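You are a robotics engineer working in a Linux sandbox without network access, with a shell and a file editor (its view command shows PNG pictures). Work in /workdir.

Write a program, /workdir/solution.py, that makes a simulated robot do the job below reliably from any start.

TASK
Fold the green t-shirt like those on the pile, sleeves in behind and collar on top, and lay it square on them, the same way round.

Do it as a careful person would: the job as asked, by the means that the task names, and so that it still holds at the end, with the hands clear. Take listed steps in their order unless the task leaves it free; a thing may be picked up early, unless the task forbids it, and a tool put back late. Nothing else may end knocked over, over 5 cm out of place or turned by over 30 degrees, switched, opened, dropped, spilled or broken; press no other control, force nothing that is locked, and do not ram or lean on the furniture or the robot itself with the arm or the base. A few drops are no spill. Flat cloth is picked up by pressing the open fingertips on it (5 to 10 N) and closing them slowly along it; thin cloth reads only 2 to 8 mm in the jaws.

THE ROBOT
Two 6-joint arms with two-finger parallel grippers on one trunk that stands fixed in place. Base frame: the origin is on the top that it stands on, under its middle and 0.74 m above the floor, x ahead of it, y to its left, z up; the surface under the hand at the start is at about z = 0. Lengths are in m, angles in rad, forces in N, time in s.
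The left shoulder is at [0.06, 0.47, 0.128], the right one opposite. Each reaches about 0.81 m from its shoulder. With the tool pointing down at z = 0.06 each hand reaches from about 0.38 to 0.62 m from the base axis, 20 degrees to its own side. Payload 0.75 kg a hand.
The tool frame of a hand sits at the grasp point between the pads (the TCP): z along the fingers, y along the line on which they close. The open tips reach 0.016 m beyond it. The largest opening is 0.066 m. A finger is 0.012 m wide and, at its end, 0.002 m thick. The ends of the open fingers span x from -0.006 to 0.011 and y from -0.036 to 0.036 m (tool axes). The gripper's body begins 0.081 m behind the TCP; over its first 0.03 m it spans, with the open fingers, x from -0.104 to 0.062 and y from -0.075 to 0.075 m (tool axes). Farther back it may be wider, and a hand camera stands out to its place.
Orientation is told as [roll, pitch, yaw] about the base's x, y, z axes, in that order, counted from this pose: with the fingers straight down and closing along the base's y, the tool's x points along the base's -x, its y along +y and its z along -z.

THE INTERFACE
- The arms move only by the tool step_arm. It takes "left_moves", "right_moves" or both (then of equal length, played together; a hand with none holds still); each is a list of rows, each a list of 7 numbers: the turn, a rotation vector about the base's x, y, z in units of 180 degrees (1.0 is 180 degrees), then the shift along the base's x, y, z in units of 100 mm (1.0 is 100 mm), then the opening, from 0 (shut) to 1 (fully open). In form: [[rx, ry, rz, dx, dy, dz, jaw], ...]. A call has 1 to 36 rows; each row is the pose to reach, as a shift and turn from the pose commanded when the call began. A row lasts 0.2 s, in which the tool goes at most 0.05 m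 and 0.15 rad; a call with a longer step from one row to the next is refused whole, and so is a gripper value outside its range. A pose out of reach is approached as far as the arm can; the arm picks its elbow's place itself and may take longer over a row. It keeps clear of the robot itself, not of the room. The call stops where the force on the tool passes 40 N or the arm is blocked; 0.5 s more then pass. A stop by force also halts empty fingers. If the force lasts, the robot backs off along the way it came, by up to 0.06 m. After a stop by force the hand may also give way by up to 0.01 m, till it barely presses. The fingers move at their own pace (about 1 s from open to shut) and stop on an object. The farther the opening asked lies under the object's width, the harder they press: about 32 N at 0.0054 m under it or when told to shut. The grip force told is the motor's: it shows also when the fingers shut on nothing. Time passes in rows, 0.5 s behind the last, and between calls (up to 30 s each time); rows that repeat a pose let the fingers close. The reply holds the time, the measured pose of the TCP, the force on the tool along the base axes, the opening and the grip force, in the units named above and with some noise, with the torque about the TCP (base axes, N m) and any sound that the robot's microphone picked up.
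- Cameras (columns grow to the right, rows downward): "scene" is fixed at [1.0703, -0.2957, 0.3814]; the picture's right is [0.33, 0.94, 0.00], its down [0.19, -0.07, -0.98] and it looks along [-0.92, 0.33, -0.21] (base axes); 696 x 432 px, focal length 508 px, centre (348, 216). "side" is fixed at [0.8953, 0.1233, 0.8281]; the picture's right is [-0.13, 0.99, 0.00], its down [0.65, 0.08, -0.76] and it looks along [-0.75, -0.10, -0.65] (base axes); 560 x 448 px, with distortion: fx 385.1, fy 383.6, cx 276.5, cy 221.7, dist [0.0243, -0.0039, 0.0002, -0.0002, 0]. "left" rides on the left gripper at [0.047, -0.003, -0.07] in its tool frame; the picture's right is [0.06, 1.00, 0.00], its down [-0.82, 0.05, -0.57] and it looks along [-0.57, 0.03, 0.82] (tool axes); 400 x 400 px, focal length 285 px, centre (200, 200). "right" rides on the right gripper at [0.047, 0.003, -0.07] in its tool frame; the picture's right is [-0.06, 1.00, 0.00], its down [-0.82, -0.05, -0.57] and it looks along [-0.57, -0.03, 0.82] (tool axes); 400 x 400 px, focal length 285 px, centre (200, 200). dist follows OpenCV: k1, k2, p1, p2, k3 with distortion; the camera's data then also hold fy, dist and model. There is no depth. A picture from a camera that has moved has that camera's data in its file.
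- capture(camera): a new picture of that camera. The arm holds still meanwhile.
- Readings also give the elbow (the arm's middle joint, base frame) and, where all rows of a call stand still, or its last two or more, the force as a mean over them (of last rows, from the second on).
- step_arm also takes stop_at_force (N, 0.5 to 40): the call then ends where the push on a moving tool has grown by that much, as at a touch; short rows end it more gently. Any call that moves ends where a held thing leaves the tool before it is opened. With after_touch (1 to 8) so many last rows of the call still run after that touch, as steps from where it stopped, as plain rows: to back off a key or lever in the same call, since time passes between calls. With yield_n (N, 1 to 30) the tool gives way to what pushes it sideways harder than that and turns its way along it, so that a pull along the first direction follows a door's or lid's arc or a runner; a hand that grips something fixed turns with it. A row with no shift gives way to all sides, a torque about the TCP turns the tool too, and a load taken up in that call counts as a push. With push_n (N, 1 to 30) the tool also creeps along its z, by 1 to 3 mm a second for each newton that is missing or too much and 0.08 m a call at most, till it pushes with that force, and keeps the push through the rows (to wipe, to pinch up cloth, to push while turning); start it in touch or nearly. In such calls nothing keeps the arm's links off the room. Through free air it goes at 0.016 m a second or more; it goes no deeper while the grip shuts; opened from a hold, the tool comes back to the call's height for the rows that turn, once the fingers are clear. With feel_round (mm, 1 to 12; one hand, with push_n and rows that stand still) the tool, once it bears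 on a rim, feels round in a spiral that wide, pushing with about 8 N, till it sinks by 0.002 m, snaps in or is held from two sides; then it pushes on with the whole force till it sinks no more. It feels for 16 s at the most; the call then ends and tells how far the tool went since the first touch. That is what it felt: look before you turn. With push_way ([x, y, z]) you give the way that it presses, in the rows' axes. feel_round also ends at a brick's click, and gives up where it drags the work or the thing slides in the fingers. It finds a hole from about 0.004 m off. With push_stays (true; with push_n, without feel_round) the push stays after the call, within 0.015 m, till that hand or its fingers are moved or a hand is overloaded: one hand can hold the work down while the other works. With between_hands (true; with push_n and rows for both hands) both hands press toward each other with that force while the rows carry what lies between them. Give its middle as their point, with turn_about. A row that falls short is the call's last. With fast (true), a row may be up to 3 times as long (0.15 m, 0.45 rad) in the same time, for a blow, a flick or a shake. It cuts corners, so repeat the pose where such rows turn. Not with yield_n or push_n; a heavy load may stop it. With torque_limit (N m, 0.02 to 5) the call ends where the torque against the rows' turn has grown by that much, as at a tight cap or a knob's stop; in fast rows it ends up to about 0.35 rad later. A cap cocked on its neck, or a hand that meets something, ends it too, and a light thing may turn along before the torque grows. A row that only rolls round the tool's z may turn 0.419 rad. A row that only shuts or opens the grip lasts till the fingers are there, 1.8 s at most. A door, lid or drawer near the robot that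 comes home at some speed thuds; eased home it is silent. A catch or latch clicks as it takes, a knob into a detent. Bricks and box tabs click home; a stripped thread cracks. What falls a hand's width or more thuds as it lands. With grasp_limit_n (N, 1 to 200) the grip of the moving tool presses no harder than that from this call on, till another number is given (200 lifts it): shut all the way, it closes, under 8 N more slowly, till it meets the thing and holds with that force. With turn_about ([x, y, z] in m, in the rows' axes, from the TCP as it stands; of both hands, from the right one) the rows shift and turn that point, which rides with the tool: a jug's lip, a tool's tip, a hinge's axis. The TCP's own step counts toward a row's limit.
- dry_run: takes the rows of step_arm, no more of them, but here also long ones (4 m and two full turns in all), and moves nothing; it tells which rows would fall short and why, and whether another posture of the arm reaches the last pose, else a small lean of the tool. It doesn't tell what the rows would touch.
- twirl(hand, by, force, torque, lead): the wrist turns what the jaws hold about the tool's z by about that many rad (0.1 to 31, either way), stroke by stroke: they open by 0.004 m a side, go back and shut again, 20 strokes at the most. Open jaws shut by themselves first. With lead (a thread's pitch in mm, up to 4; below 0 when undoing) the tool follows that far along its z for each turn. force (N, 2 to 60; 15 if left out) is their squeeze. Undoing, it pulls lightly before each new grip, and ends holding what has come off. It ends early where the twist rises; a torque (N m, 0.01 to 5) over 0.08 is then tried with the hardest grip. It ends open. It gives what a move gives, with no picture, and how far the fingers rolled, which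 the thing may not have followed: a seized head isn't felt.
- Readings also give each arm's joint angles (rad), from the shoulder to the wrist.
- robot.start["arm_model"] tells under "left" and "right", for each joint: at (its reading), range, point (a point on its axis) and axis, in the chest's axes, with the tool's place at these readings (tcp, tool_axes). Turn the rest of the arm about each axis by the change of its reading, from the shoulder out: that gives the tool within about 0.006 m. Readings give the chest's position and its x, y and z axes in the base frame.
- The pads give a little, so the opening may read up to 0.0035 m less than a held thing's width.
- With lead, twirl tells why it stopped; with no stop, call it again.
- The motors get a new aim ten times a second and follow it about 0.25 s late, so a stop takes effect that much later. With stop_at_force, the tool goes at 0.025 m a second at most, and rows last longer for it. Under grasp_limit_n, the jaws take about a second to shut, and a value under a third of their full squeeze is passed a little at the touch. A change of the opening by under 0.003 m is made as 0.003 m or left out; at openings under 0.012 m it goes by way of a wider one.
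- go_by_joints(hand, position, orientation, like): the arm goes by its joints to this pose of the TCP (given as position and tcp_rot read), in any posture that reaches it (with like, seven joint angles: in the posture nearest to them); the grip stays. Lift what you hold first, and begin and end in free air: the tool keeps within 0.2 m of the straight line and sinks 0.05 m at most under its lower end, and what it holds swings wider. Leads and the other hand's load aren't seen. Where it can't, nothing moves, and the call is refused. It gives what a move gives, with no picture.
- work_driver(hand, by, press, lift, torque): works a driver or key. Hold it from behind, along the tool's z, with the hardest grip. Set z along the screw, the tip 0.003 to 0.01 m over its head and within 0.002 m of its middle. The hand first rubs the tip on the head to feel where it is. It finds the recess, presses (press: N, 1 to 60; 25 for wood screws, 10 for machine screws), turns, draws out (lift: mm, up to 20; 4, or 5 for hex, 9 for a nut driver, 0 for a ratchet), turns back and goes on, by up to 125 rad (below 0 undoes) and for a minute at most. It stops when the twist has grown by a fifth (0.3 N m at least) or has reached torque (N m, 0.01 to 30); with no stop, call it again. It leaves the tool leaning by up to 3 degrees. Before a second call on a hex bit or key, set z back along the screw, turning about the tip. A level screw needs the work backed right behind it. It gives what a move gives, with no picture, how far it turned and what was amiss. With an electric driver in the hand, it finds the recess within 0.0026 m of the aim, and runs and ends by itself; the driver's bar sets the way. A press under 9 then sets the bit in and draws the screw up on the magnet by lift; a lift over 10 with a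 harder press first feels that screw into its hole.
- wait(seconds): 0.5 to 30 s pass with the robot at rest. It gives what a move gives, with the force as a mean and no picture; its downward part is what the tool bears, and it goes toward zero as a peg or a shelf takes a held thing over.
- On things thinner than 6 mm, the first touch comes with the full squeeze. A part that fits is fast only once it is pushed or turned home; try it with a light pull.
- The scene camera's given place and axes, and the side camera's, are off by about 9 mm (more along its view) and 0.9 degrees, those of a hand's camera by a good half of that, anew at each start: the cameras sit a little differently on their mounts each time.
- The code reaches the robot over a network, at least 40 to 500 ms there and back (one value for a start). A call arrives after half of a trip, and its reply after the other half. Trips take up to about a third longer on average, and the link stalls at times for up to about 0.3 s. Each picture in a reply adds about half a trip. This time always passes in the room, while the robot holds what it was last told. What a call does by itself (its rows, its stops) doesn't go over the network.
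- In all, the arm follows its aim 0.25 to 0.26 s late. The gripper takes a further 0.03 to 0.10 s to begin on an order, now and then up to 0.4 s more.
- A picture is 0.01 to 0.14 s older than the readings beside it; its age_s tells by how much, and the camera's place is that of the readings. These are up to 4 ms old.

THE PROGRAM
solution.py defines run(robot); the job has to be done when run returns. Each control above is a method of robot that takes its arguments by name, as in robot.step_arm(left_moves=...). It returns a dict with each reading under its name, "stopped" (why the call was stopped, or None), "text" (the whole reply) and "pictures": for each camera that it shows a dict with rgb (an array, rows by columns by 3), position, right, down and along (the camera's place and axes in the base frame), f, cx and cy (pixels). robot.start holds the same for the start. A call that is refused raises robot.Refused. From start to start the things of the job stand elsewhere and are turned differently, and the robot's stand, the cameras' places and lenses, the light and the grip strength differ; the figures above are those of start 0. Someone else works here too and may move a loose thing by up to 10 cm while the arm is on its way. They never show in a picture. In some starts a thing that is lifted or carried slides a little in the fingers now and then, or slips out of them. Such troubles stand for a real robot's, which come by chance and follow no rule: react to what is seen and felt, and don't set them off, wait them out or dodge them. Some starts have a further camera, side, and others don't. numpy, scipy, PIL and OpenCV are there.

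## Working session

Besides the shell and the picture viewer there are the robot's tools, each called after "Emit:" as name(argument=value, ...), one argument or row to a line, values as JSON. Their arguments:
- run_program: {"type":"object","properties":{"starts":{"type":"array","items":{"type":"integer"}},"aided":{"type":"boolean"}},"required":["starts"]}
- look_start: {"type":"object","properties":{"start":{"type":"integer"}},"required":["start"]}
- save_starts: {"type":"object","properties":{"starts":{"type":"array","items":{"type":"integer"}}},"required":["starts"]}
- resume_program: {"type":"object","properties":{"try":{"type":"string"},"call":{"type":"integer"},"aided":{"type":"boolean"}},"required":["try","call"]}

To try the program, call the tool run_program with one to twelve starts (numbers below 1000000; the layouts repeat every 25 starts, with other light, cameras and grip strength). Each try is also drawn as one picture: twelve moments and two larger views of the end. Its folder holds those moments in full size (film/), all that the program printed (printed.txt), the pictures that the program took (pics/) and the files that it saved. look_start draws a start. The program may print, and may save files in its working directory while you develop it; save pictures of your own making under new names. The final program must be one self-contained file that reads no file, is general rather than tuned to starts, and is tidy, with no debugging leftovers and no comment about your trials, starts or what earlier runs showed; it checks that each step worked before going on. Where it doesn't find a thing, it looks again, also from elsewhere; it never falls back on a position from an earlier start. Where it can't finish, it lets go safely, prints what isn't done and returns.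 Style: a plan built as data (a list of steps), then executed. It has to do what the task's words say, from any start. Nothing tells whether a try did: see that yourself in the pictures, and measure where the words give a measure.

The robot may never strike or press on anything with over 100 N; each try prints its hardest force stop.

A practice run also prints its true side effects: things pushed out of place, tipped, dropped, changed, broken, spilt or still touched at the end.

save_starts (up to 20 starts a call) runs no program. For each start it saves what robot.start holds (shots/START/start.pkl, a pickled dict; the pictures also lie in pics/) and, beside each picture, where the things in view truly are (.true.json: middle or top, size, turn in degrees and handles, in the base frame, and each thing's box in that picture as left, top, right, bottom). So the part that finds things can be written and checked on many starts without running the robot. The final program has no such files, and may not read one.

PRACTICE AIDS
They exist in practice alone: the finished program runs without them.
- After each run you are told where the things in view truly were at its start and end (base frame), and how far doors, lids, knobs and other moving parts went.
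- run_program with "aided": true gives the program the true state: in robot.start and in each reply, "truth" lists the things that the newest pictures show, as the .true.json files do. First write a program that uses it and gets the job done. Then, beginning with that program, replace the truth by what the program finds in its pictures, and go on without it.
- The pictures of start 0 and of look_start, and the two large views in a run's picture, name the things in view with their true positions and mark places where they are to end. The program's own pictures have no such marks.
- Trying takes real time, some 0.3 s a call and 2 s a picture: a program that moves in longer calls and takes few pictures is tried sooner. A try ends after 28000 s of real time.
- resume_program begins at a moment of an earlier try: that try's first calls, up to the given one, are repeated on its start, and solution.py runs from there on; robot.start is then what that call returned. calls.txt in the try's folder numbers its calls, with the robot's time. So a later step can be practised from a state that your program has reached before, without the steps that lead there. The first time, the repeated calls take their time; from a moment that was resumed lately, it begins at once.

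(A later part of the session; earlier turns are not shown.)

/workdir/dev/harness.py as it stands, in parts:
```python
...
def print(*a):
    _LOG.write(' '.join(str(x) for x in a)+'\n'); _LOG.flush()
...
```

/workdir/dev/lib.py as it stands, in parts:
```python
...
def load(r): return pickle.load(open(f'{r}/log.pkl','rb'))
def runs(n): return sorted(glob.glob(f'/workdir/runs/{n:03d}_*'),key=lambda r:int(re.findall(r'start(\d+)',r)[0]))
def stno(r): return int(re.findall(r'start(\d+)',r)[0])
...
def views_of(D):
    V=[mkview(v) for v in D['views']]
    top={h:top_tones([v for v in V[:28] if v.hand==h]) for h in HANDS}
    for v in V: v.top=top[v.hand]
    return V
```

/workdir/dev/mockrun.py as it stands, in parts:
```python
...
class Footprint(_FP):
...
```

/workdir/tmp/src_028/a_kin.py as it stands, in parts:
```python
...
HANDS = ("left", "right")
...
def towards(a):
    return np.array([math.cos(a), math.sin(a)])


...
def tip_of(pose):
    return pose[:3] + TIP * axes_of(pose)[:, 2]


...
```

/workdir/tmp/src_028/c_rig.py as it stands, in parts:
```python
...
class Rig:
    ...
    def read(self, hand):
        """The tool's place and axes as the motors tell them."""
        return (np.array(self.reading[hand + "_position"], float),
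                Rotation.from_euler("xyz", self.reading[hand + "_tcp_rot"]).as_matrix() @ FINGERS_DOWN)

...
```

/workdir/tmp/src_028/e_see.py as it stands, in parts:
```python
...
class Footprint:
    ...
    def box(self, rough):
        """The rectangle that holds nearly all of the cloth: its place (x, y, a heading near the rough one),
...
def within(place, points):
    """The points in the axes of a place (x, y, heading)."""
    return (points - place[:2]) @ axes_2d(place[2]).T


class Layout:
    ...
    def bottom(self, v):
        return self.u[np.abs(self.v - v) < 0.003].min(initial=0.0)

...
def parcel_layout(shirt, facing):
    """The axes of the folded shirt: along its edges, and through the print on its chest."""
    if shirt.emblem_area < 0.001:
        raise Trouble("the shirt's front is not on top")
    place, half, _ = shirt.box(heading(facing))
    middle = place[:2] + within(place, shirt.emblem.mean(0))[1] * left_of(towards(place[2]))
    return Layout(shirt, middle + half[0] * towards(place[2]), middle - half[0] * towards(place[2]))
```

```bash
cd /workdir && cat > dev/t47.py <<'E'
exec(open('/workdir/dev/lib.py').read())
import ast
for r in map(int,sys.argv[1:]):
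  for d in runs(r):
    D=load(d); V=views_of(D); R={e['n']:e for e in D['rec']}; L=open(d+'/log.txt').read().split('\n'); n=0; st=0
    side=None
    for i,l in enumerate(L):
        m=re.match(r'  #(\d+)',l)
        if m: n=int(m[1])
        if l.startswith('SEEN') and side is None: side=-np.sign(float(re.findall(r'\[([^\]]*)\]',l)[0].split()[1]))
        if l.startswith('SHIRT'): sn=int(re.findall(r'#(\d+)',l)[0])
        if l.startswith('HALF'):
            place=np.array([float(x) for x in re.findall(r'\[([^\]]*)\]',l)[0].split()]); Lh=float(l.split()[2]); bee=np.array([float(x) for x in re.findall(r'\[([^\]]*)\]',l)[-1].split()]); hn=sn
            t=[x for v in V if v.n==sn for x in v.truth if 'green' in x['name']][0]
            hem=within(place,np.array(t['own_corners'])[:2,:2])*[1,side]; hem=hem[np.argsort(-hem[:,1])]; neck=within(place,np.array(t['neck'][:2]))*[1,side]; st=1
        if l.startswith('>> fold_in_half'): st=0
        if l.startswith('CREASE') and st==1:
            ch,lh=HANDS if side>0 else HANDS[::-1]; W=R[n]['where']; ct=within(place,tip_of(W[ch])[:2])*[1,side]; lt=within(place,tip_of(W[lh])[:2])*[1,side]; g=(R[n][ch+'_finger_gap'],R[n][lh+'_finger_gap']); st=2
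        if l.startswith('PARCEL') and st==2:
            pl=np.array([float(x) for x in re.findall(r'\[([^\]]*)\]',l)[0].split()]); vs=[v for v in V if n<v.n<=n+2]
            f=Footprint(vs,0.016); lay=parcel_layout(f,towards(pl[2])); t=[x for x in vs[-1].truth if 'green' in x['name']][0]
            vv=np.arange(-0.06,0.061,0.005); c=(lay.v.max()+lay.v.min())/2; us=np.array([lay.bottom(c+v) for v in vv]); k=np.polyfit(vv,us,1); bend=np.abs(us-np.polyval(k,vv)).max()
            h2=within(lay.place,np.array(t['own_corners'])[:2,:2])*[1,side]; st=0
            mm=lambda x:(np.array(x)*1000).round(0)
            print(r,stno(d),int(side),'L',Lh,'bee',mm(bee*[1,side]),'neck',mm(neck),'hem',mm(hem.ravel()),'ct',mm(ct),'lt',mm(lt),'g',np.array(g)*1000,'| L %.3f bend %.0f hem u'%(lay.length,bend*1000),mm(h2[:,0]),'stick %.0f'%(1000*f.box(pl[2])[2]),flush=True)
E
python dev/t47.py 26 27 28 2>&1 | cut -c1-220
```

```text
26 100 -1 L 0.234 bee [-145.   -4.] neck [-6. 11.] hem [ -78.  144.  -66. -154.] ct [-48.  93.] lt [-215.   96.] g [4.4 4.4] | L 0.227 bend 2 hem u [-71. -62.] stick 9
26 102 1 L 0.223 bee [-147.    1.] neck [-5. -4.] hem [ -50.  148.  -38. -154.] ct [-52.  94.] lt [-203.   96.] g [4.6 5.7] | L 0.216 bend 2 hem u [-37. -61.] stick 8
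26 103 -1 L 0.219 bee [-153.    1.] neck [ 6. -3.] hem [ -27.  139.  -25. -160.] ct [-47.  96.] lt [-197.   95.] g [6.2 3.4] | L 0.214 bend 2 hem u [-35. -23.] stick 11
26 104 -1 L 0.221 bee [-153.    4.] neck [-5.  6.] hem [ -43.  149.  -30. -154.] ct [-50.  97.] lt [-206.   97.] g [6.2 6. ] | L 0.224 bend 2 hem u [-64. -52.] stick 12
26 107 1 L 0.218 bee [-155.   -1.] neck [-9.  6.] hem [ -15.  136.  -54. -148.] ct [-39.  94.] lt [-194.   96.] g [6.3 3.8] | L 0.203 bend 3 hem u [ 14. -34.] stick 11
26 109 -1 L 0.226 bee [-153.   -6.] neck [-1.  6.] hem [ -37.  148.  -33. -155.] ct [-52.  96.] lt [-210.   96.] g [6.2 4.3] | L 0.221 bend 1 hem u [-42. -26.] stick 13
26 111 -1 L 0.222 bee [-156.    7.] neck [-6.  5.] hem [ -48.  168.  -21. -143.] ct [-43.  94.] lt [-207.   95.] g [6.7 4.6] | L 0.219 bend 1 hem u [-38. -39.] stick 9
26 113 1 L 0.228 bee [-154.    6.] neck [-4.  6.] hem [ -37.  148.  -70. -129.] ct [-59.  95.] lt [-214.   96.] g [6.  4.5] | L 0.227 bend 6 hem u [-17. -53.] stick 11
26 114 1 L 0.222 bee [-146.    6.] neck [-3.  0.] hem [ -16.  127.  -80. -162.] ct [-47.  95.] lt [-199.   96.] g [6.7 5.9] | L 0.210 bend 3 hem u [  1. -72.] stick 11
26 114 1 L 0.233 bee [-139.   -3.] neck [-8.  5.] hem [ -62.  134. -103. -140.] ct [-60.  96.] lt [-206.   98.] g [7.  6.5] | L 0.223 bend 5 hem u [-43. -80.] stick 9
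26 115 1 L 0.222 bee [-144.    0.] neck [-3. -5.] hem [ -20.  142.  -53. -180.] ct [-45.  95.] lt [-201.   97.] g [6.4 4.2] | L 0.211 bend 3 hem u [-20. -54.] stick 9
26 118 1 L 0.228 bee [-149.   11.] neck [-5. -4.] hem [ -47.  139.  -49. -153.] ct [-52.  95.] lt [-207.   97.] g [5.8 6.7] | L 0.219 bend 1 hem u [-29. -46.] stick 10
27 126 -1 L 0.228 bee [-154.   -2.] neck [-4.  1.] hem [ -63.  152.  -60. -144.] ct [-52.  96.] lt [-210.  105.] g [4.8 3.8] | L 0.225 bend 2 hem u [-53. -47.] stick 12
27 127 1 L 0.226 bee [-154.    1.] neck [ 1. -0.] hem [ -48.  132.  -45. -157.] ct [-47.  97.] lt [-205.  107.] g [4.7 5.3] | L 0.225 bend 3 hem u [-48. -52.] stick 14
27 130 -1 L 0.232 bee [-141.    2.] neck [ 4. 76.] hem [ -94.  138.  -87. -129.] ct [-34.  96.] lt [-226.  107.] g [4. 4.] | L 0.268 bend 7 hem u [-196. -193.] stick 10
27 130 -1 L 0.227 bee [-150.    6.] neck [-8.  2.] hem [ -49.  154.  -50. -146.] ct [-54. 100.] lt [-209.  106.] g [3.5 4. ] | L 0.211 bend 6 hem u [-87. -50.] stick 14
27 131 -1 L 0.228 bee [-158.    3.] neck [-0.  3.] hem [ -68.  146.  -29. -146.] ct [-60.  96.] lt [-216.  107.] g [6.4 3.8] | L 0.225 bend 2 hem u [-47. -56.] stick 13
27 132 1 L 0.247 bee [-140.   -5.] neck [-2. -0.] hem [-110.  143. -114. -160.] ct [-58.  97.] lt [-233.  106.] g [4.2 4.8] | L 0.275 bend 16 hem u [-146. -234.] stick 15
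27 132 1 L 0.215 bee [-141.   -5.] neck [-7.  4.] hem [ -12.  136.  -56. -148.] ct [-41.  95.] lt [-197.  106.] g [6.3 4.8] | L 0.206 bend 3 hem u [  2. -37.] stick 11
27 135 -1 L 0.231 bee [-143.   -8.] neck [-0. -1.] hem [ -69.  143.  -72. -156.] ct [-49.  96.] lt [-214.  106.] g [4.2 3.3] | L 0.270 bend 19 hem u [-224. -204.] stick 14
27 138 1 L 0.232 bee [-149.    6.] neck [-8.  5.] hem [ -37.  150.  -65. -155.] ct [-57.  97.] lt [-210.  107.] g [6.1 3.5] | L 0.226 bend 4 hem u [-30. -39.] stick 12
27 141 1 L 0.216 bee [-141.   11.] neck [ 0. -4.] hem [ -34.  141.  -34. -148.] ct [-49.  98.] lt [-200.  107.] g [6.2 3.9] | L 0.214 bend 3 hem u [-24. -63.] stick 12
27 142 -1 L 0.22 bee [-147.   -5.] neck [-11.   1.] hem [ -40.  153.  -39. -166.] ct [-45.  96.] lt [-204.  106.] g [5.8 6.1] | L 0.211 bend 3 hem u [-37. -31.] stick 7
27 144 1 L 0.224 bee [-151.   10.] neck [-9.  4.] hem [ -21.  136.  -52. -152.] ct [-42.  96.] lt [-201.  107.] g [6.5 4.3] | L 0.213 bend 2 hem u [ -2. -49.] stick 11
28 129 -1 L 0.219 bee [-147.    0.] neck [ -5. -10.] hem [ -24.  147.  -21. -155.] ct [-46.  97.] lt [-203.  106.] g [5.6 4.6] | L 0.214 bend 2 hem u [-31. -27.] stick 13
28 130 -1 L 0.215 bee [-141.    0.] neck [-8. -0.] hem [ -35.  162.  -14. -139.] ct [-49.  97.] lt [-196.  106.] g [6.  4.5] | L 0.211 bend 1 hem u [-20. -30.] stick 12
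28 131 -1 L 0.222 bee [-148.  -17.] neck [-1.  4.] hem [ -56.  134.   -4. -154.] ct [-67.  95.] lt [-220.  107.] g [6.4 4.1] | L 0.206 bend 3 hem u [  1. -34.] stick 12
28 145 1 L 0.222 bee [-144.   12.] neck [-6. -6.] hem [ -18.  131.  -68. -157.] ct [-36.  97.] lt [-189.  105.] g [6.6 5.7] | L 0.214 bend 3 hem u [ -3. -50.] stick 7
28 146 -1 L 0.225 bee [-143.   -1.] neck [-11.   1.] hem [ -89.  152.  -72. -156.] ct [-47. 100.] lt [-211.  104.] g [3.4 4.7] | L 0.285 bend 14 hem u [-240. -167.] stick 9
28 146 -1 L 0.222 bee [-152.   -3.] neck [6. 1.] hem [ -41.  143.  -28. -153.] ct [-50.  94.] lt [-206.  105.] g [4.9 4.6] | L 0.230 bend 16 hem u [-83. -49.] stick 11
28 147 1 L 0.216 bee [-151.   -6.] neck [-0.  7.] hem [ -11.  135.  -53. -169.] ct [-48.  97.] lt [-191.  106.] g [4.9 4.9] | L 0.208 bend 3 hem u [-13. -61.] stick 10
28 147 1 L 0.223 bee [-146.   -1.] neck [-1.  3.] hem [ -55.  151.  -41. -115.] ct [-47.  96.] lt [-209.  107.] g [3.8 6.1] | L 0.230 bend 9 hem u [-63. -93.] stick 10
28 148 1 L 0.211 bee [-132.  -24.] neck [ 6. 11.] hem [ -21.  113.  -56. -157.] ct [-43.  97.] lt [-185.  105.] g [5.3 4.9] | L 0.213 bend 2 hem u [-28. -55.] stick 13
28 148 1 L 0.217 bee [-149.    2.] neck [-11.   3.] hem [ -28.  157.  -46. -131.] ct [-37.  95.] lt [-201.  108.] g [4.6 5.6] | L 0.221 bend 3 hem u [-12. -16.] stick 10
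28 149 -1 L 0.222 bee [-151.    3.] neck [3. 8.] hem [ -36.  157.  -48. -143.] ct [-49.  96.] lt [-209.  107.] g [5.9 3.5] | L 0.223 bend 1 hem u [-39. -41.] stick 12
28 153 -1 L 0.227 bee [-148.   22.] neck [-4.  3.] hem [ -73.  134.  -45. -131.] ct [-54.  95.] lt [-217.  109.] g [4. 4.] | L 0.241 bend 20 hem u [-103.  -53.] stick 10
28 153 -1 L 0.218 bee [-145.    9.] neck [-12.  10.] hem [ -93.  129.  -42. -138.] ct [-43.  95.] lt [-202.  107.] g [4.3 6. ] | L 0.217 bend 3 hem u [-51. -57.] stick 11
28 157 1 L 0.218 bee [-147.   -5.] neck [-3.  1.] hem [ -24.  145.  -43. -139.] ct [-39.  98.] lt [-195.  106.] g [6.8 6.1] | L 0.212 bend 3 hem u [-14. -43.] stick 8
28 158 -1 L 0.223 bee [-151.   -6.] neck [-2. -2.] hem [ -63.  123.  -62. -160.] ct [-49.  97.] lt [-204.  107.] g [4.6 7.3] | L 0.217 bend 2 hem u [-46. -59.] stick 10
28 162 -1 L 0.219 bee [-153.    2.] neck [-1.  1.] hem [ -33.  167.  -20. -128.] ct [-46.  96.] lt [-205.  105.] g [7.  6.3] | L 0.212 bend 2 hem u [-12. -26.] stick 11
```

```bash
cd /workdir && wc -l src/*.py && cat src/i_fold.py
```

```text
  202 src/a_kin.py
  138 src/b_cam.py
  114 src/c_rig.py
   32 src/d_setup.py
  184 src/e_see.py
  179 src/f_hands.py
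  152 src/g_pile.py
  146 src/h_unfold.py
  185 src/i_fold.py
  140 src/j_plan.py
 1472 total


# ------------------------------------------------------- folding and stacking
# Both folds are made in the air: the shirt hangs from the two ends of a crease, and is laid down so that what is
# beyond the crease comes to lie behind the front. First the lower half goes behind, then both sides with the sleeves.
# From then on one hand keeps hold of the loose layers at the collar end, until the shirt lies well on the pile; the
# other, on the pile's side, lets go of the lower end to push and to look.

# The lower half must reach up to the shoulders behind, to be held with them: so the fold may lie only so far under
# the middle of the print.
HALF_LENGTH, UNDER_PRINT, MOST_UNDER_PRINT = 0.22, np.array([0.075, 0.067]), 0.085
EDGE_HOLD, FOLD_HOLD, SHOULDER_HOLD = 0.012, 0.014, 0.028
# How far from the shirt's middle the inner fingertips come down for the side crease, at the collar end and at the lower
# end. The first grip at the lower end lies farther out, because each new grip of a crease takes some cloth in.
FIRST_GRIPS, NEXT_GRIP = (0.073, 0.081), 0.068
PARKING = np.array([0.592, 0.0])
MEETING, MEETING_SLACK = np.array([0.328, 0.029, 0.25]), np.array([0.012, 0.02, 0.4])
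# Tracks of the fingertips: how far toward the held crease from the middle of where the shirt is to lie, how high
# over it, how much the fingers lean back, and how far the line between the hands is turned. The side fold goes out
# to lay the far side down, and returns over it; over the pile, the hand that is stretched farther lays down more.
HALF_TRACK = np.array([(-0.14, 0.285, 0.0, 0), (-0.14, 0.225, 0.0, 0), (-0.02, 0.11, 0.1, 0), (0.07, 0.03, 0.4, 0),
                       (0.108, 0.016, 0.4, 0)])
SIDE_TRACK = np.array([(0.046, 0.365, 0.3, 0), (0.046, 0.335, 0.3, 0), (-0.084, 0.195, 0.6, 0), (-0.119, 0.185, 0.7, 0),
                       (-0.033, 0.11, 0.35, 0), (0.048, 0.03, 0.3, 0), (0.078, 0.02, 0.3, 0)])
STACK_TRACK = SIDE_TRACK + np.outer([1, 1, 1, 1, 0.5, 0, 0], (0.0, 0.0, 0.0, 0.08))
# How far off the pile's edges the shirt may lie after the first lay, the second and so on; and at the very end.
STACK_SLACKS, FINAL_SLACK = (0.016, 0.018, 0.02, 0.022), 0.022


def pinch_crease(rig, spots, gaps, level, stations):
    """Pinch the ends of a crease with the free hands, closing across it, with room in the wrists to take it to each
    station: a place, and the way from the right hand to the left one there. Hands that are close lean toward each
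    other to keep their bodies apart; more so where they face each other with their bulky sides."""
    span, yaws = spots["left"] - spots["right"], {}
    spins = np.unwrap([heading(span)] + [heading(line) for _, line in stations]) - heading(span)
    for hand in HANDS:
        outs = np.array([outward(hand, place) for place in [spots[hand]] + [place for place, _ in stations]])
        yaws[hand] = outs[0] + wrap(heading(SIDE[hand] * span) - outs[0])
        if np.abs(yaws[hand] + spins - outs).max() > 2.75:
            yaws[hand] = outs[0] + wrap(heading(-SIDE[hand] * span) - outs[0])
        if hand not in free_hands(rig):
            yaws[hand] = rig.aim[hand][YAW]
    inward = {hand: SIDE[hand] * towards(yaws[hand]) @ span < 0 for hand in HANDS}
    slants = {hand: (norm(span) < 0.22) * (0.15 + 0.2 * inward[hand] + 0.12 * all(inward.values())) for hand in HANDS}
    poses = {}
    for hand in free_hands(rig):
        away, tip = towards(outward(hand, spots[hand])), at(spots[hand], level + 0.004)
        options = ((fingertips(tip, tilt * away - slant * SIDE[hand] * unit(span), yaws[hand], gaps[hand]), slant)
                   for tilt in (0.0, 0.12, 0.24, 0.36)
                   for slant in slants[hand] + np.array([0, -0.05, 0.1, -0.1, 0.2, 0.3]))
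        poses[hand], slants[hand] = next((option for option in options if reachable(hand, option[0])), (None, 0.0))
    pinch(rig, poses)
    return Bar(rig, stations[0][1], slants=slants.values())


def lay_crease(bar, level, middle, way, track):
    """Hoist the cloth, turn it in the air and lay it down about this middle, with the held crease on `way`'s side."""
    stops = [(middle + along * way, level + z, 1.0, -lean * way, skew) for along, z, lean, skew in track]
    start, top = stops[0][:2]
    lift = [(bar.middle, bar.rig.aim["left"][Z] + 0.05, 0.0)]
    if abs(bar.spin) > 0.5:
        lift += [(bar.middle + share * (start - bar.middle), top, share) for share in (0.0, 0.33, 0.67)]
    bar.width += 0.012
    bar.go(lift + stops[:1], STEADY)
    bar.go(stops[1:], [STEADY] * (len(stops) - 4) + [GENTLE] * 3)


def fold_in_half(job):
    """Take the side seams at mid-height, and lay the shirt down on its own lower half."""
    layout = flat_layout(job.shirt())
    job.demand(layout.is_open() and face_of(layout) == FRONT, "the shirt no longer lies flat", 0)
    job.facing = ALONG_X * np.sign(layout.up[0])
    u = np.clip(-HALF_LENGTH, *(layout.print_level() - UNDER_PRINT))
    spots = {layout.hand(side): layout.point(u, side * (layout.edge(side, u) - EDGE_HOLD)) for side in (1, -1)}
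    middle = np.array([0.315, 0.0]) - 0.04 * job.side * left_of(job.facing)
    bar = pinch_crease(job.rig, spots, dict.fromkeys(HANDS, 0.04), 0.0, [(middle, ALONG_Y)])
    lay_crease(bar, 0.0, middle, -job.facing, HALF_TRACK)
    let_go(job.rig, {hand: -0.035 * job.facing for hand in HANDS}, 0.035)


def roles(job):
    """The hand for the collar end, and the one for the lower end."""
    return HANDS if job.side > 0 else HANDS[::-1]


def take_side_crease(job, layout, grips, level, stations):
    """Pinch the ends of the crease that has one side and its sleeve beyond it."""
    rig, side, spots, gaps = job.rig, job.side, {}, {}
    line = side * min(PILE_HALF[1], layout.edge(side, -layout.length / 2) - 0.025)
    for hand, u, grip in zip(roles(job), (layout.top(line) - SHOULDER_HOLD, layout.bottom(line) + FOLD_HOLD), grips):
        inner = min(grip, layout.edge(side, u) - 0.022)
        gaps[hand] = min(0.048, layout.edge(side, u) + EDGE_HOLD - inner)
        spot = layout.point(u, side * (inner + gaps[hand] / 2))
        spots[hand] = spot if hand in free_hands(rig) else tip_of(rig.where(hand))[:2]
    return pinch_crease(rig, spots, gaps, level, stations)


def lay_folded(job, bar, middle, level, track):
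    """Lay the shirt down from its side crease with both sides behind it, and free the hand at its lower end."""
    job.facing, way = job.side * bar.line, left_of(bar.line)
    lay_crease(bar, level, middle + (FOLD_HOLD + (bar.width - job.length) / 2) * job.facing, way, track)
    let_go(job.rig, {roles(job)[1]: 0.035 * way}, 0.035)


def fold_sides(job):
    """Fold the sides and sleeves behind, and put the shirt down beyond where the pile is to come."""
    layout = half_layout(job.shirt(0.01), job.facing)
    job.demand(layout.shirt.emblem_area > 0.001, "the shirt's front is not on top", 0)
    job.demand(abs(layout.length - 2 * PILE_HALF[0]) < 0.02 and layout.length + layout.print_level() < MOST_UNDER_PRINT,
               "the shirt is not folded at the right length", 5)
    job.demand(min(layout.edge(side, 0.03 - layout.length) for side in (1, -1)) > 0.13, "a side is rolled in", 3)
    job.length = layout.length
    bar = take_side_crease(job, layout, FIRST_GRIPS, 0.0, [(PARKING, ALONG_Y), (MEETING[:2], ALONG_X)])
    lay_folded(job, bar, PARKING, 0.0, np.maximum(SIDE_TRACK, (-0.113, 0.0, 0.0, 0.0)))
    see_parcel(job)


def fetch_pile(job):
    """Slide the pile to the middle between the arms, where both hands reach over it."""
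    follow_pile(job, job.pile)
    if not job.pile_moved:
        job.pile_home = job.pile
    parked = PARKING + np.array(list(itertools.product((-0.105, -0.04, 0.025, 0.09), np.linspace(-0.125, 0.125, 15))))
    goal = MEETING + (0.0, -0.006 * job.side, math.pi * (job.side < 0))
    slide_pile(job, goal, MEETING_SLACK, np.vstack([FIXTURES, parked]))


def see_parcel(job):
    """The axes of the folded shirt, where it is parked or on the pile."""
    xy, level = (job.pile[:2], PILE_HEIGHT) if job.stacked else (PARKING - (0.05, 0.0), 0.0)
    views = survey(job.rig) if len(free_hands(job.rig)) > 1 else [overlook(job.rig, xy)]
    layout = parcel_layout(search(job.rig, views, level + 0.016), job.facing)
    job.demand(layout.length < 2 * PILE_HALF[0] + 0.028, "the lower half has slipped out", 7)
    return layout


def stack_errors(job, layout):
    """How far the shirt reaches beyond the pile's edges: rows for the collar end, the lower end, the side of the held
    crease and the other side; each near both of its corners, but for the one that a holding hand hides."""
    u, v = within(job.pile, layout.shirt.outline).T * [[1], [job.side]]
    ends = [[(sign * u[np.abs(v - v.mean() - spot) < 0.008]).max(initial=0.0) - PILE_HALF[0] for spot in (0.05, -0.05)]
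            for sign in (1, -1)]
    sides = [[(sign * v[np.abs(u - u.mean() - spot) < 0.008]).max(initial=0.0) - PILE_HALF[1] for spot in (0.07, -0.07)]
             for sign in (1, -1)]
    if len(free_hands(job.rig)) < 2:
        ends[0][0], sides[0][0] = ends[0][1], sides[0][1]
    return np.array(ends + sides)


def lies_square(job, layout, slack):
    """Whether edges, size and lower corners are the pile's, the print is in the middle and nothing sticks out."""
    errors, (u, v) = stack_errors(job, layout), within(job.pile, layout.shirt.emblem.mean(0))
    sizes, outline = errors.reshape(2, 4).sum(1) / 2, within(job.pile, layout.shirt.outline)
    bare = max(np.linalg.norm(outline + PILE_HALF * (1, side), axis=1).min() for side in (1, -1))
    beyond = (np.abs(outline) - PILE_HALF).max()
    return max(beyond, abs(v), np.abs(np.r_[errors.ravel(), sizes]).max() - 0.003, bare - 0.014) < slack and u < 0


def stack(job):
    """Lay the shirt on the pile, and lay it anew, allowing for how it came to lie, until it lies square."""
    up = towards(job.pile[2])
    middle, track, grips, layout = job.pile[:2].copy(), STACK_TRACK.copy(), np.full(2, NEXT_GRIP), see_parcel(job)
    for slack in STACK_SLACKS:
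        job.check_time()
        free = free_hands(job.rig)
        try:
            bar = take_side_crease(job, layout, grips, PILE_HEIGHT * job.stacked, [(job.pile[:2], job.side * up)])
        except Miss:
            let_go(job.rig, {hand: np.zeros(2) for hand in free})
            layout, grips = see_parcel(job), grips - 0.01
        else:
            lay_folded(job, bar, middle, PILE_HEIGHT, track)
            job.stacked = True
            layout = see_parcel(job)
            _, lower, held, far = np.clip(stack_errors(job, layout), -0.02, 0.02)
            grips[1] = np.clip(grips[1] + lower[1] - lower[0], 0.064, 0.085)
            middle += 0.5 * (lower[0] - job.length / 2 + PILE_HALF[0]) * up
            track[:, 0] += 0.25 * np.r_[[np.sum(2 * far + held)] * 4, [-held.sum()] * 3]
            track[:4, 3] += 3.0 * job.side * (far[0] - far[1])
        if job.stacked and lies_square(job, layout, slack):
            let_go(job.rig, {roles(job)[0]: 0.035 * job.side * left_of(up)}, 0.035)
            layout = see_parcel(job)
            if lies_square(job, layout, FINAL_SLACK):
                return
    raise Trouble("the shirt does not lie square on the pile")
```

```bash
cd /workdir && cat src/f_hands.py && cat src/j_plan.py
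```

```text
# ------------------------------------------------------ looking and pinching

CLOTH = 0.0035
SURVEY_VIEW = ((0.34, 0.18, 0.57), (0.35, 0.07), 2.9)
SEARCH_SPOTS = [(x, y * side) for x, y in ((0.35, 0.35), (0.55, 0.2), (0.2, 0.2), (0.5, 0.5)) for side in (1, -1)]


def other(hand):
    return HANDS[1 - HANDS.index(hand)]


def free_hands(rig):
    return [hand for hand in HANDS if rig.aim[hand][GAP] > 0]


def nearest(hands, xy):
    return min(hands, key=lambda hand: norm(xy - SHOULDER[hand][:2]))


def rise(rig, hands, z=0.13):
    """Take the hands that are near the table straight up, without haste."""
    low = [hand for hand in hands if rig.aim[hand][Z] < z - 0.02]
    if low:
        rig.move({hand: [changed(rig.aim[hand], z=z)] for hand in low})


def park(rig, *hands):
    """Take these hands out of the way, unless they hold the shirt."""
    away = [hand for hand in free_hands(rig) if hand in hands and norm(rig.aim[hand][:3] - home(hand)[:3]) > 0.05]
    if away:
        rise(rig, away)
        rig.move({h: [changed(rig.aim[h], z=max(rig.aim[h][Z], 0.25)), home(h)] for h in away}, QUICK)


def survey(rig):
    """A picture from each hand of the table between the arms."""
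    rise(rig, HANDS)
    rig.move({hand: [view_pose(hand, *SURVEY_VIEW)] * 2 for hand in HANDS}, QUICK)
    return [rig.look(hand) for hand in HANDS]


def overlook(rig, xy):
    """A picture of this place from above, or from as nearly above it as a free hand can get."""
    hand = nearest(free_hands(rig), xy)
    back = unit(SHOULDER[hand][:2] - xy)
    poses = (looking(hand, at(xy + pull * back, 0.53), xy, 2.8 * SIDE[hand], 0.8) for pull in np.arange(0, 0.6, 0.04))
    pose = next((pose for pose in poses if pose is not None), None)
    if pose is not None:
        if SIDE[hand] * (pose[1] - rig.aim[other(hand)][1]) < 0.3:
            park(rig, other(hand))
        rise(rig, [hand], 0.19)
        rig.move({hand: [pose] * 2}, QUICK)
    return rig.look(hand)


def search(rig, views, z, colours=(GREEN,)):
    """The footprint of cloth in these pictures; looks from other places too until all of it has been seen."""
    cloth = Footprint(views, z, colours)
    for spot in np.array(SEARCH_SPOTS):
        if cloth.whole:
            break
        spot = (cloth.centre + cloth.unseen) / 2 if cloth.found else spot
        cloth = Footprint(cloth.views + [overlook(rig, spot)], z, colours)
    if not cloth.found:
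        raise Trouble("cannot see the " + ("pile" if ORANGE in colours else "green shirt"))
    return cloth


def pinch_pose(hand, xy, closing, gap, z=0.0, to_turn=0.0):
    """Fingertips on the level z about xy, closing as nearly that way as they can, with room in the wrist to turn
    by so much afterwards; and a cost for the compromise."""
    out = outward(hand, xy)
    wanted = nearest_yaw(heading(closing) + math.pi / 2, out - to_turn / 2)
    options = [(math.inf, None)]
    for swing in (0.0, 0.2, -0.2, 0.4, -0.4, 0.6, -0.6, 0.9, -0.9, 1.2, -1.2):
        along = towards(nearest_yaw(wanted + swing, out))
        for lean in np.arange(0.0, 0.8, 0.05):
            pose = fingertips(at(xy, z), lean * along, wanted + swing, gap)
            if reachable(hand, pose) and reachable(hand, changed(pose, z=z + 0.05)):
                options.append((abs(swing) + 0.7 * lean, pose))
                break
    return min(options, key=lambda option: option[0])


def best_pinch(xy, closing, gap, z=0.0):
    """The hand that pinches best there, and its pose."""
    options = {hand: pinch_pose(hand, xy, closing, gap, z) for hand in HANDS}
    hand = min(HANDS, key=lambda h: options[h][0] + 0.3 * norm(xy - SHOULDER[h][:2]))
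    return hand, options[hand][1]


def mirror_twist(closing, crease):
    """How far a wrist must turn for its jaws to become their own mirror image about the crease."""
    return -wrap(2 * (heading(closing) - heading(crease)))


def jaw_line(pose):
    return towards(pose[YAW] + math.pi / 2)


def pinch(rig, poses):
    """Press the open fingertips on the cloth and close them slowly along it."""
    if any(pose is None for pose in poses.values()):
        raise Trouble("the cloth is out of reach")
    park(rig, *(hand for hand in HANDS if hand not in poses))
    rise(rig, poses)
    rig.move({h: [changed(p, p[:2] + (0.0, 0.07 * SIDE[h]), p[Z] + 0.15), changed(p, z=p[Z] + 0.06),
                  changed(p, z=p[Z] + 0.035)] for h, p in poses.items()}, (QUICK, STEADY, GENTLE))
    rig.move({h: [changed(p, z=p[Z] + 0.004)] for h, p in poses.items()}, SLOW, loaded=True)
    rig.play({h: [rig.aim[h]] * 4 + [changed(rig.aim[h], gap=0.0)] for h in poses}, push_n=7)
    for _ in range(2):
        if any(rig.gap(hand) > 0.02 for hand in poses):
            rig.play({h: [changed(rig.aim[h], gap=0.0)] for h in poses}, loaded=True)
    for hand, pose in poses.items():
        rig.aim[hand][GAP] = 0.0
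        if tip_of(pose)[Z] < PILE_HEIGHT / 2:
            rig.touches[hand].append(tip_of(rig.aim[hand])[Z] - CLOTH)
    if any(rig.gap(hand) < 0.001 for hand in poses):
        raise Miss("the fingers shut on nothing")


def let_go(rig, ways, gap=0.03):
    """Open these hands, and draw each one its way out of the cloth."""
    rig.play({hand: [changed(rig.aim[hand], gap=gap)] for hand in ways}, loaded=True)
    rig.move({h: [changed(rig.aim[h], rig.aim[h][:2] + way, rig.aim[h][Z] + 0.015, gap)] for h, way in ways.items()},
             GENTLE, loaded=True)


def release(rig):
    """Set down whatever the hands still hold, and lift them clear."""
    shut = [hand for hand in HANDS if rig.aim[hand][GAP] < 0.015]
    try:
        high = [hand for hand in shut if rig.gap(hand) > 0.001 and rig.aim[hand][Z] > 0.16]
        if high:
            rig.move({hand: [changed(rig.aim[hand], z=0.14)] for hand in high})
    finally:
        if shut:
            let_go(rig, {hand: np.zeros(2) for hand in shut}, 0.04)
        rise(rig, HANDS)


def upright(position, yaw):
    """A pose with shut fingers that point down."""
    return np.r_[position, 0.0, 0.0, yaw, 0.0]


class Bar:
    """Both hands holding the cloth, their fingertips moved like the ends of a level bar that comes to point along
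    `line` (from the right hand to the left one). Each wrist turns with the bar, and by its twist on top of that;
    each hand leans toward the other by its slant."""

    def __init__(self, rig, line, twists=(0.0, 0.0), slants=(0.0, 0.0)):
        self.rig, self.line = rig, line
        self.twists, self.slants = dict(zip(HANDS, twists)), dict(zip(HANDS, slants))
        self.yaws = {hand: rig.aim[hand][YAW] for hand in HANDS}
        left, right = self.ends()
        self.middle, self.width = (left + right) / 2, norm(left - right)
        self.spin = wrap(heading(line) - heading(left - right))

    def ends(self):
        return [tip_of(self.rig.where(hand))[:2] for hand in HANDS]

    def pose(self, hand, middle, z, share=1.0, lean=np.zeros(2), skew=0.0):
        way = SIDE[hand] * towards(heading(self.line) - (1 - share) * self.spin + skew)
        tip, yaw = at(middle + self.width / 2 * way, z), self.yaws[hand] + share * (self.spin + self.twists[hand])
        return fingertips(tip, fitted(hand, fingertips(tip, lean - self.slants[hand] * way, yaw))[LEAN], yaw)

    def go(self, stops, pace, loaded=True):
        self.rig.move({hand: [self.pose(hand, *stop) for stop in stops] for hand in HANDS}, pace, loaded)

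    def hoist(self, middle, z):
        self.go([(self.middle, 0.065, 0.0), ((self.middle + middle) / 2, 0.025 + 0.6 * z, 0.5), (middle, z)],
                (STEADY, BRISK, BRISK), loaded=False)

    def tension(self):
        forces = np.subtract(self.rig.reading["right_force"], self.rig.reading["left_force"])
        return forces[:2] @ self.line / 2


# ------------------------------------------------------------------- the job

TIME_LIMIT, MAX_SETBACKS = 2400.0, 8


class OutOfTime(Exception):
    """The job has taken too long."""


class Job:
    """What the steps know and hand on to each other."""

    def __init__(self, robot):
        self.rig, self.setbacks, self.views = Rig(robot), 0, []
        self.pile = self.pile_home = self.side = self.lane = self.facing = self.length = self.seen = None
        self.pile_moved = self.stacked = False

    def shirt(self, z=0.006):
        """The shirt's footprint on the level z; the last pictures serve if the arms have not moved since."""
        fresh = self.seen is not None and self.seen[0] is self.rig.reading
        shirt = search(self.rig, self.seen[1] if fresh else survey(self.rig), z)
        self.seen = self.rig.reading, shirt.views
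        return shirt

    def check_time(self):
        if self.rig.reading["t"] > TIME_LIMIT:
            raise OutOfTime("the time is up")

    def demand(self, holds, complaint, patience):
        """Insist on something; a matter of neatness only up to so many setbacks (0: always)."""
        if not holds and not 0 < patience <= self.setbacks:
            raise Trouble(complaint)


def calibrate_arms(job):
    job.views += tour(job.rig)
    error, matches = calibrate(job.views)
    job.demand(matches > 60, "too little to be seen for calibrating the arms", 1)
    job.rig.set_error(error)
    job.rig.top = {hand: top_tones([view for view in job.views if view.hand == hand]) for hand in HANDS}
    job.views = [job.rig.adjusted(view) for view in job.views]


def find_pile(job):
    """Find the pile, and choose the y at which the shirt can be laid out clear of it."""
    views, job.views = job.views or survey(job.rig), []
    job.pile, pile = see_pile(job.rig, views, False)
    job.pile_home, job.side = job.pile, -np.sign(job.pile[1])
    room = np.abs(pile.outline[pile.outline[:, 0] < 0.45, 1]).min(initial=1.0)
    job.lane = np.sign(job.pile[1]) * np.clip(room - 0.31, -0.04, 0.0)


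def clear_lane(job):
    """Before another try at folding: the shirt comes off the pile, and the pile goes back to its place."""
    if not job.pile_moved:
        return
    job.check_time()
    rig, shirt = job.rig, job.shirt(0.03)
    if job.stacked or clearance(job.pile, shirt.outline) < 0.01:
        away = np.array([0.33, -0.25 * np.sign(job.pile_home[1])])
        point, inward = shirt.tip(-np.linalg.norm(shirt.outline - away, axis=1))
        spot = point + 0.02 * inward
        hand, pose = best_pinch(spot, inward, 0.045, PILE_HEIGHT * (clearance(job.pile, spot[None]) < 0))
        pinch(rig, {hand: pose})
        rig.move({hand: [upright(at(xy, z), pose[YAW]) for xy, z in ((spot, 0.5), (away, 0.55), (away, 0.15))]})
        release(rig)
        shirt, job.stacked = job.shirt(), False
    follow_pile(job, job.pile)
    send_pile_home(job, np.vstack([FIXTURES, shirt.outline[::6]]))


def return_pile(job):
    if job.pile_moved:
        follow_pile(job, job.pile)
        send_pile_home(job)


def let_all_go(job):
    release(job.rig)


def clear_hands(job):
    park(job.rig, *HANDS)


Step = namedtuple("Step", "task action back_to")
PLAN = [
    Step("calibrate the arms", calibrate_arms, calibrate_arms),
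    Step("find the pile", find_pile, find_pile),
    Step("clear the space between the arms", clear_lane, clear_lane),
    Step("lay the shirt flat, face up", lay_flat, clear_lane),
    Step("fold its lower half behind", fold_in_half, clear_lane),
    Step("fold its sides and sleeves behind", fold_sides, clear_lane),
    Step("slide the pile between the arms", fetch_pile, fetch_pile),
    Step("lay the shirt on the pile", stack, clear_lane),
    Step("slide the pile back to its place", return_pile, return_pile),
    Step("take the hands clear", clear_hands, clear_hands),
]
# What is done before giving up, so that nothing is left held or out of place.
WIND_UP = [let_all_go, return_pile, clear_hands]


def attempt(job, action):
    """Do one action; returns what went wrong, if anything."""
    try:
        action(job)
    except (Trouble, OutOfTime, job.rig.robot.Refused) as trouble:
        return trouble
    return None


def execute(job):
    """Work through the plan, going back as it says after a setback; returns the steps that are left undone."""
    index = 0
    while index < len(PLAN) and job.setbacks <= MAX_SETBACKS:
        step = PLAN[index]
        trouble = attempt(job, step.action)
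        if trouble is None:
            index += 1
            continue
        print(f"setback in '{step.task}': {trouble}")
        if isinstance(trouble, OutOfTime):
            break
        job.setbacks += 1
        attempt(job, let_all_go)
        if not isinstance(trouble, Miss):
            index = [earlier.action for earlier in PLAN].index(step.back_to)
    return PLAN[index:]


def run(robot):
    job = Job(robot)
    undone = execute(job)
    if undone:
        for action in WIND_UP:
            attempt(job, action)
    for step in undone:
        print("not done:", step.task)
```

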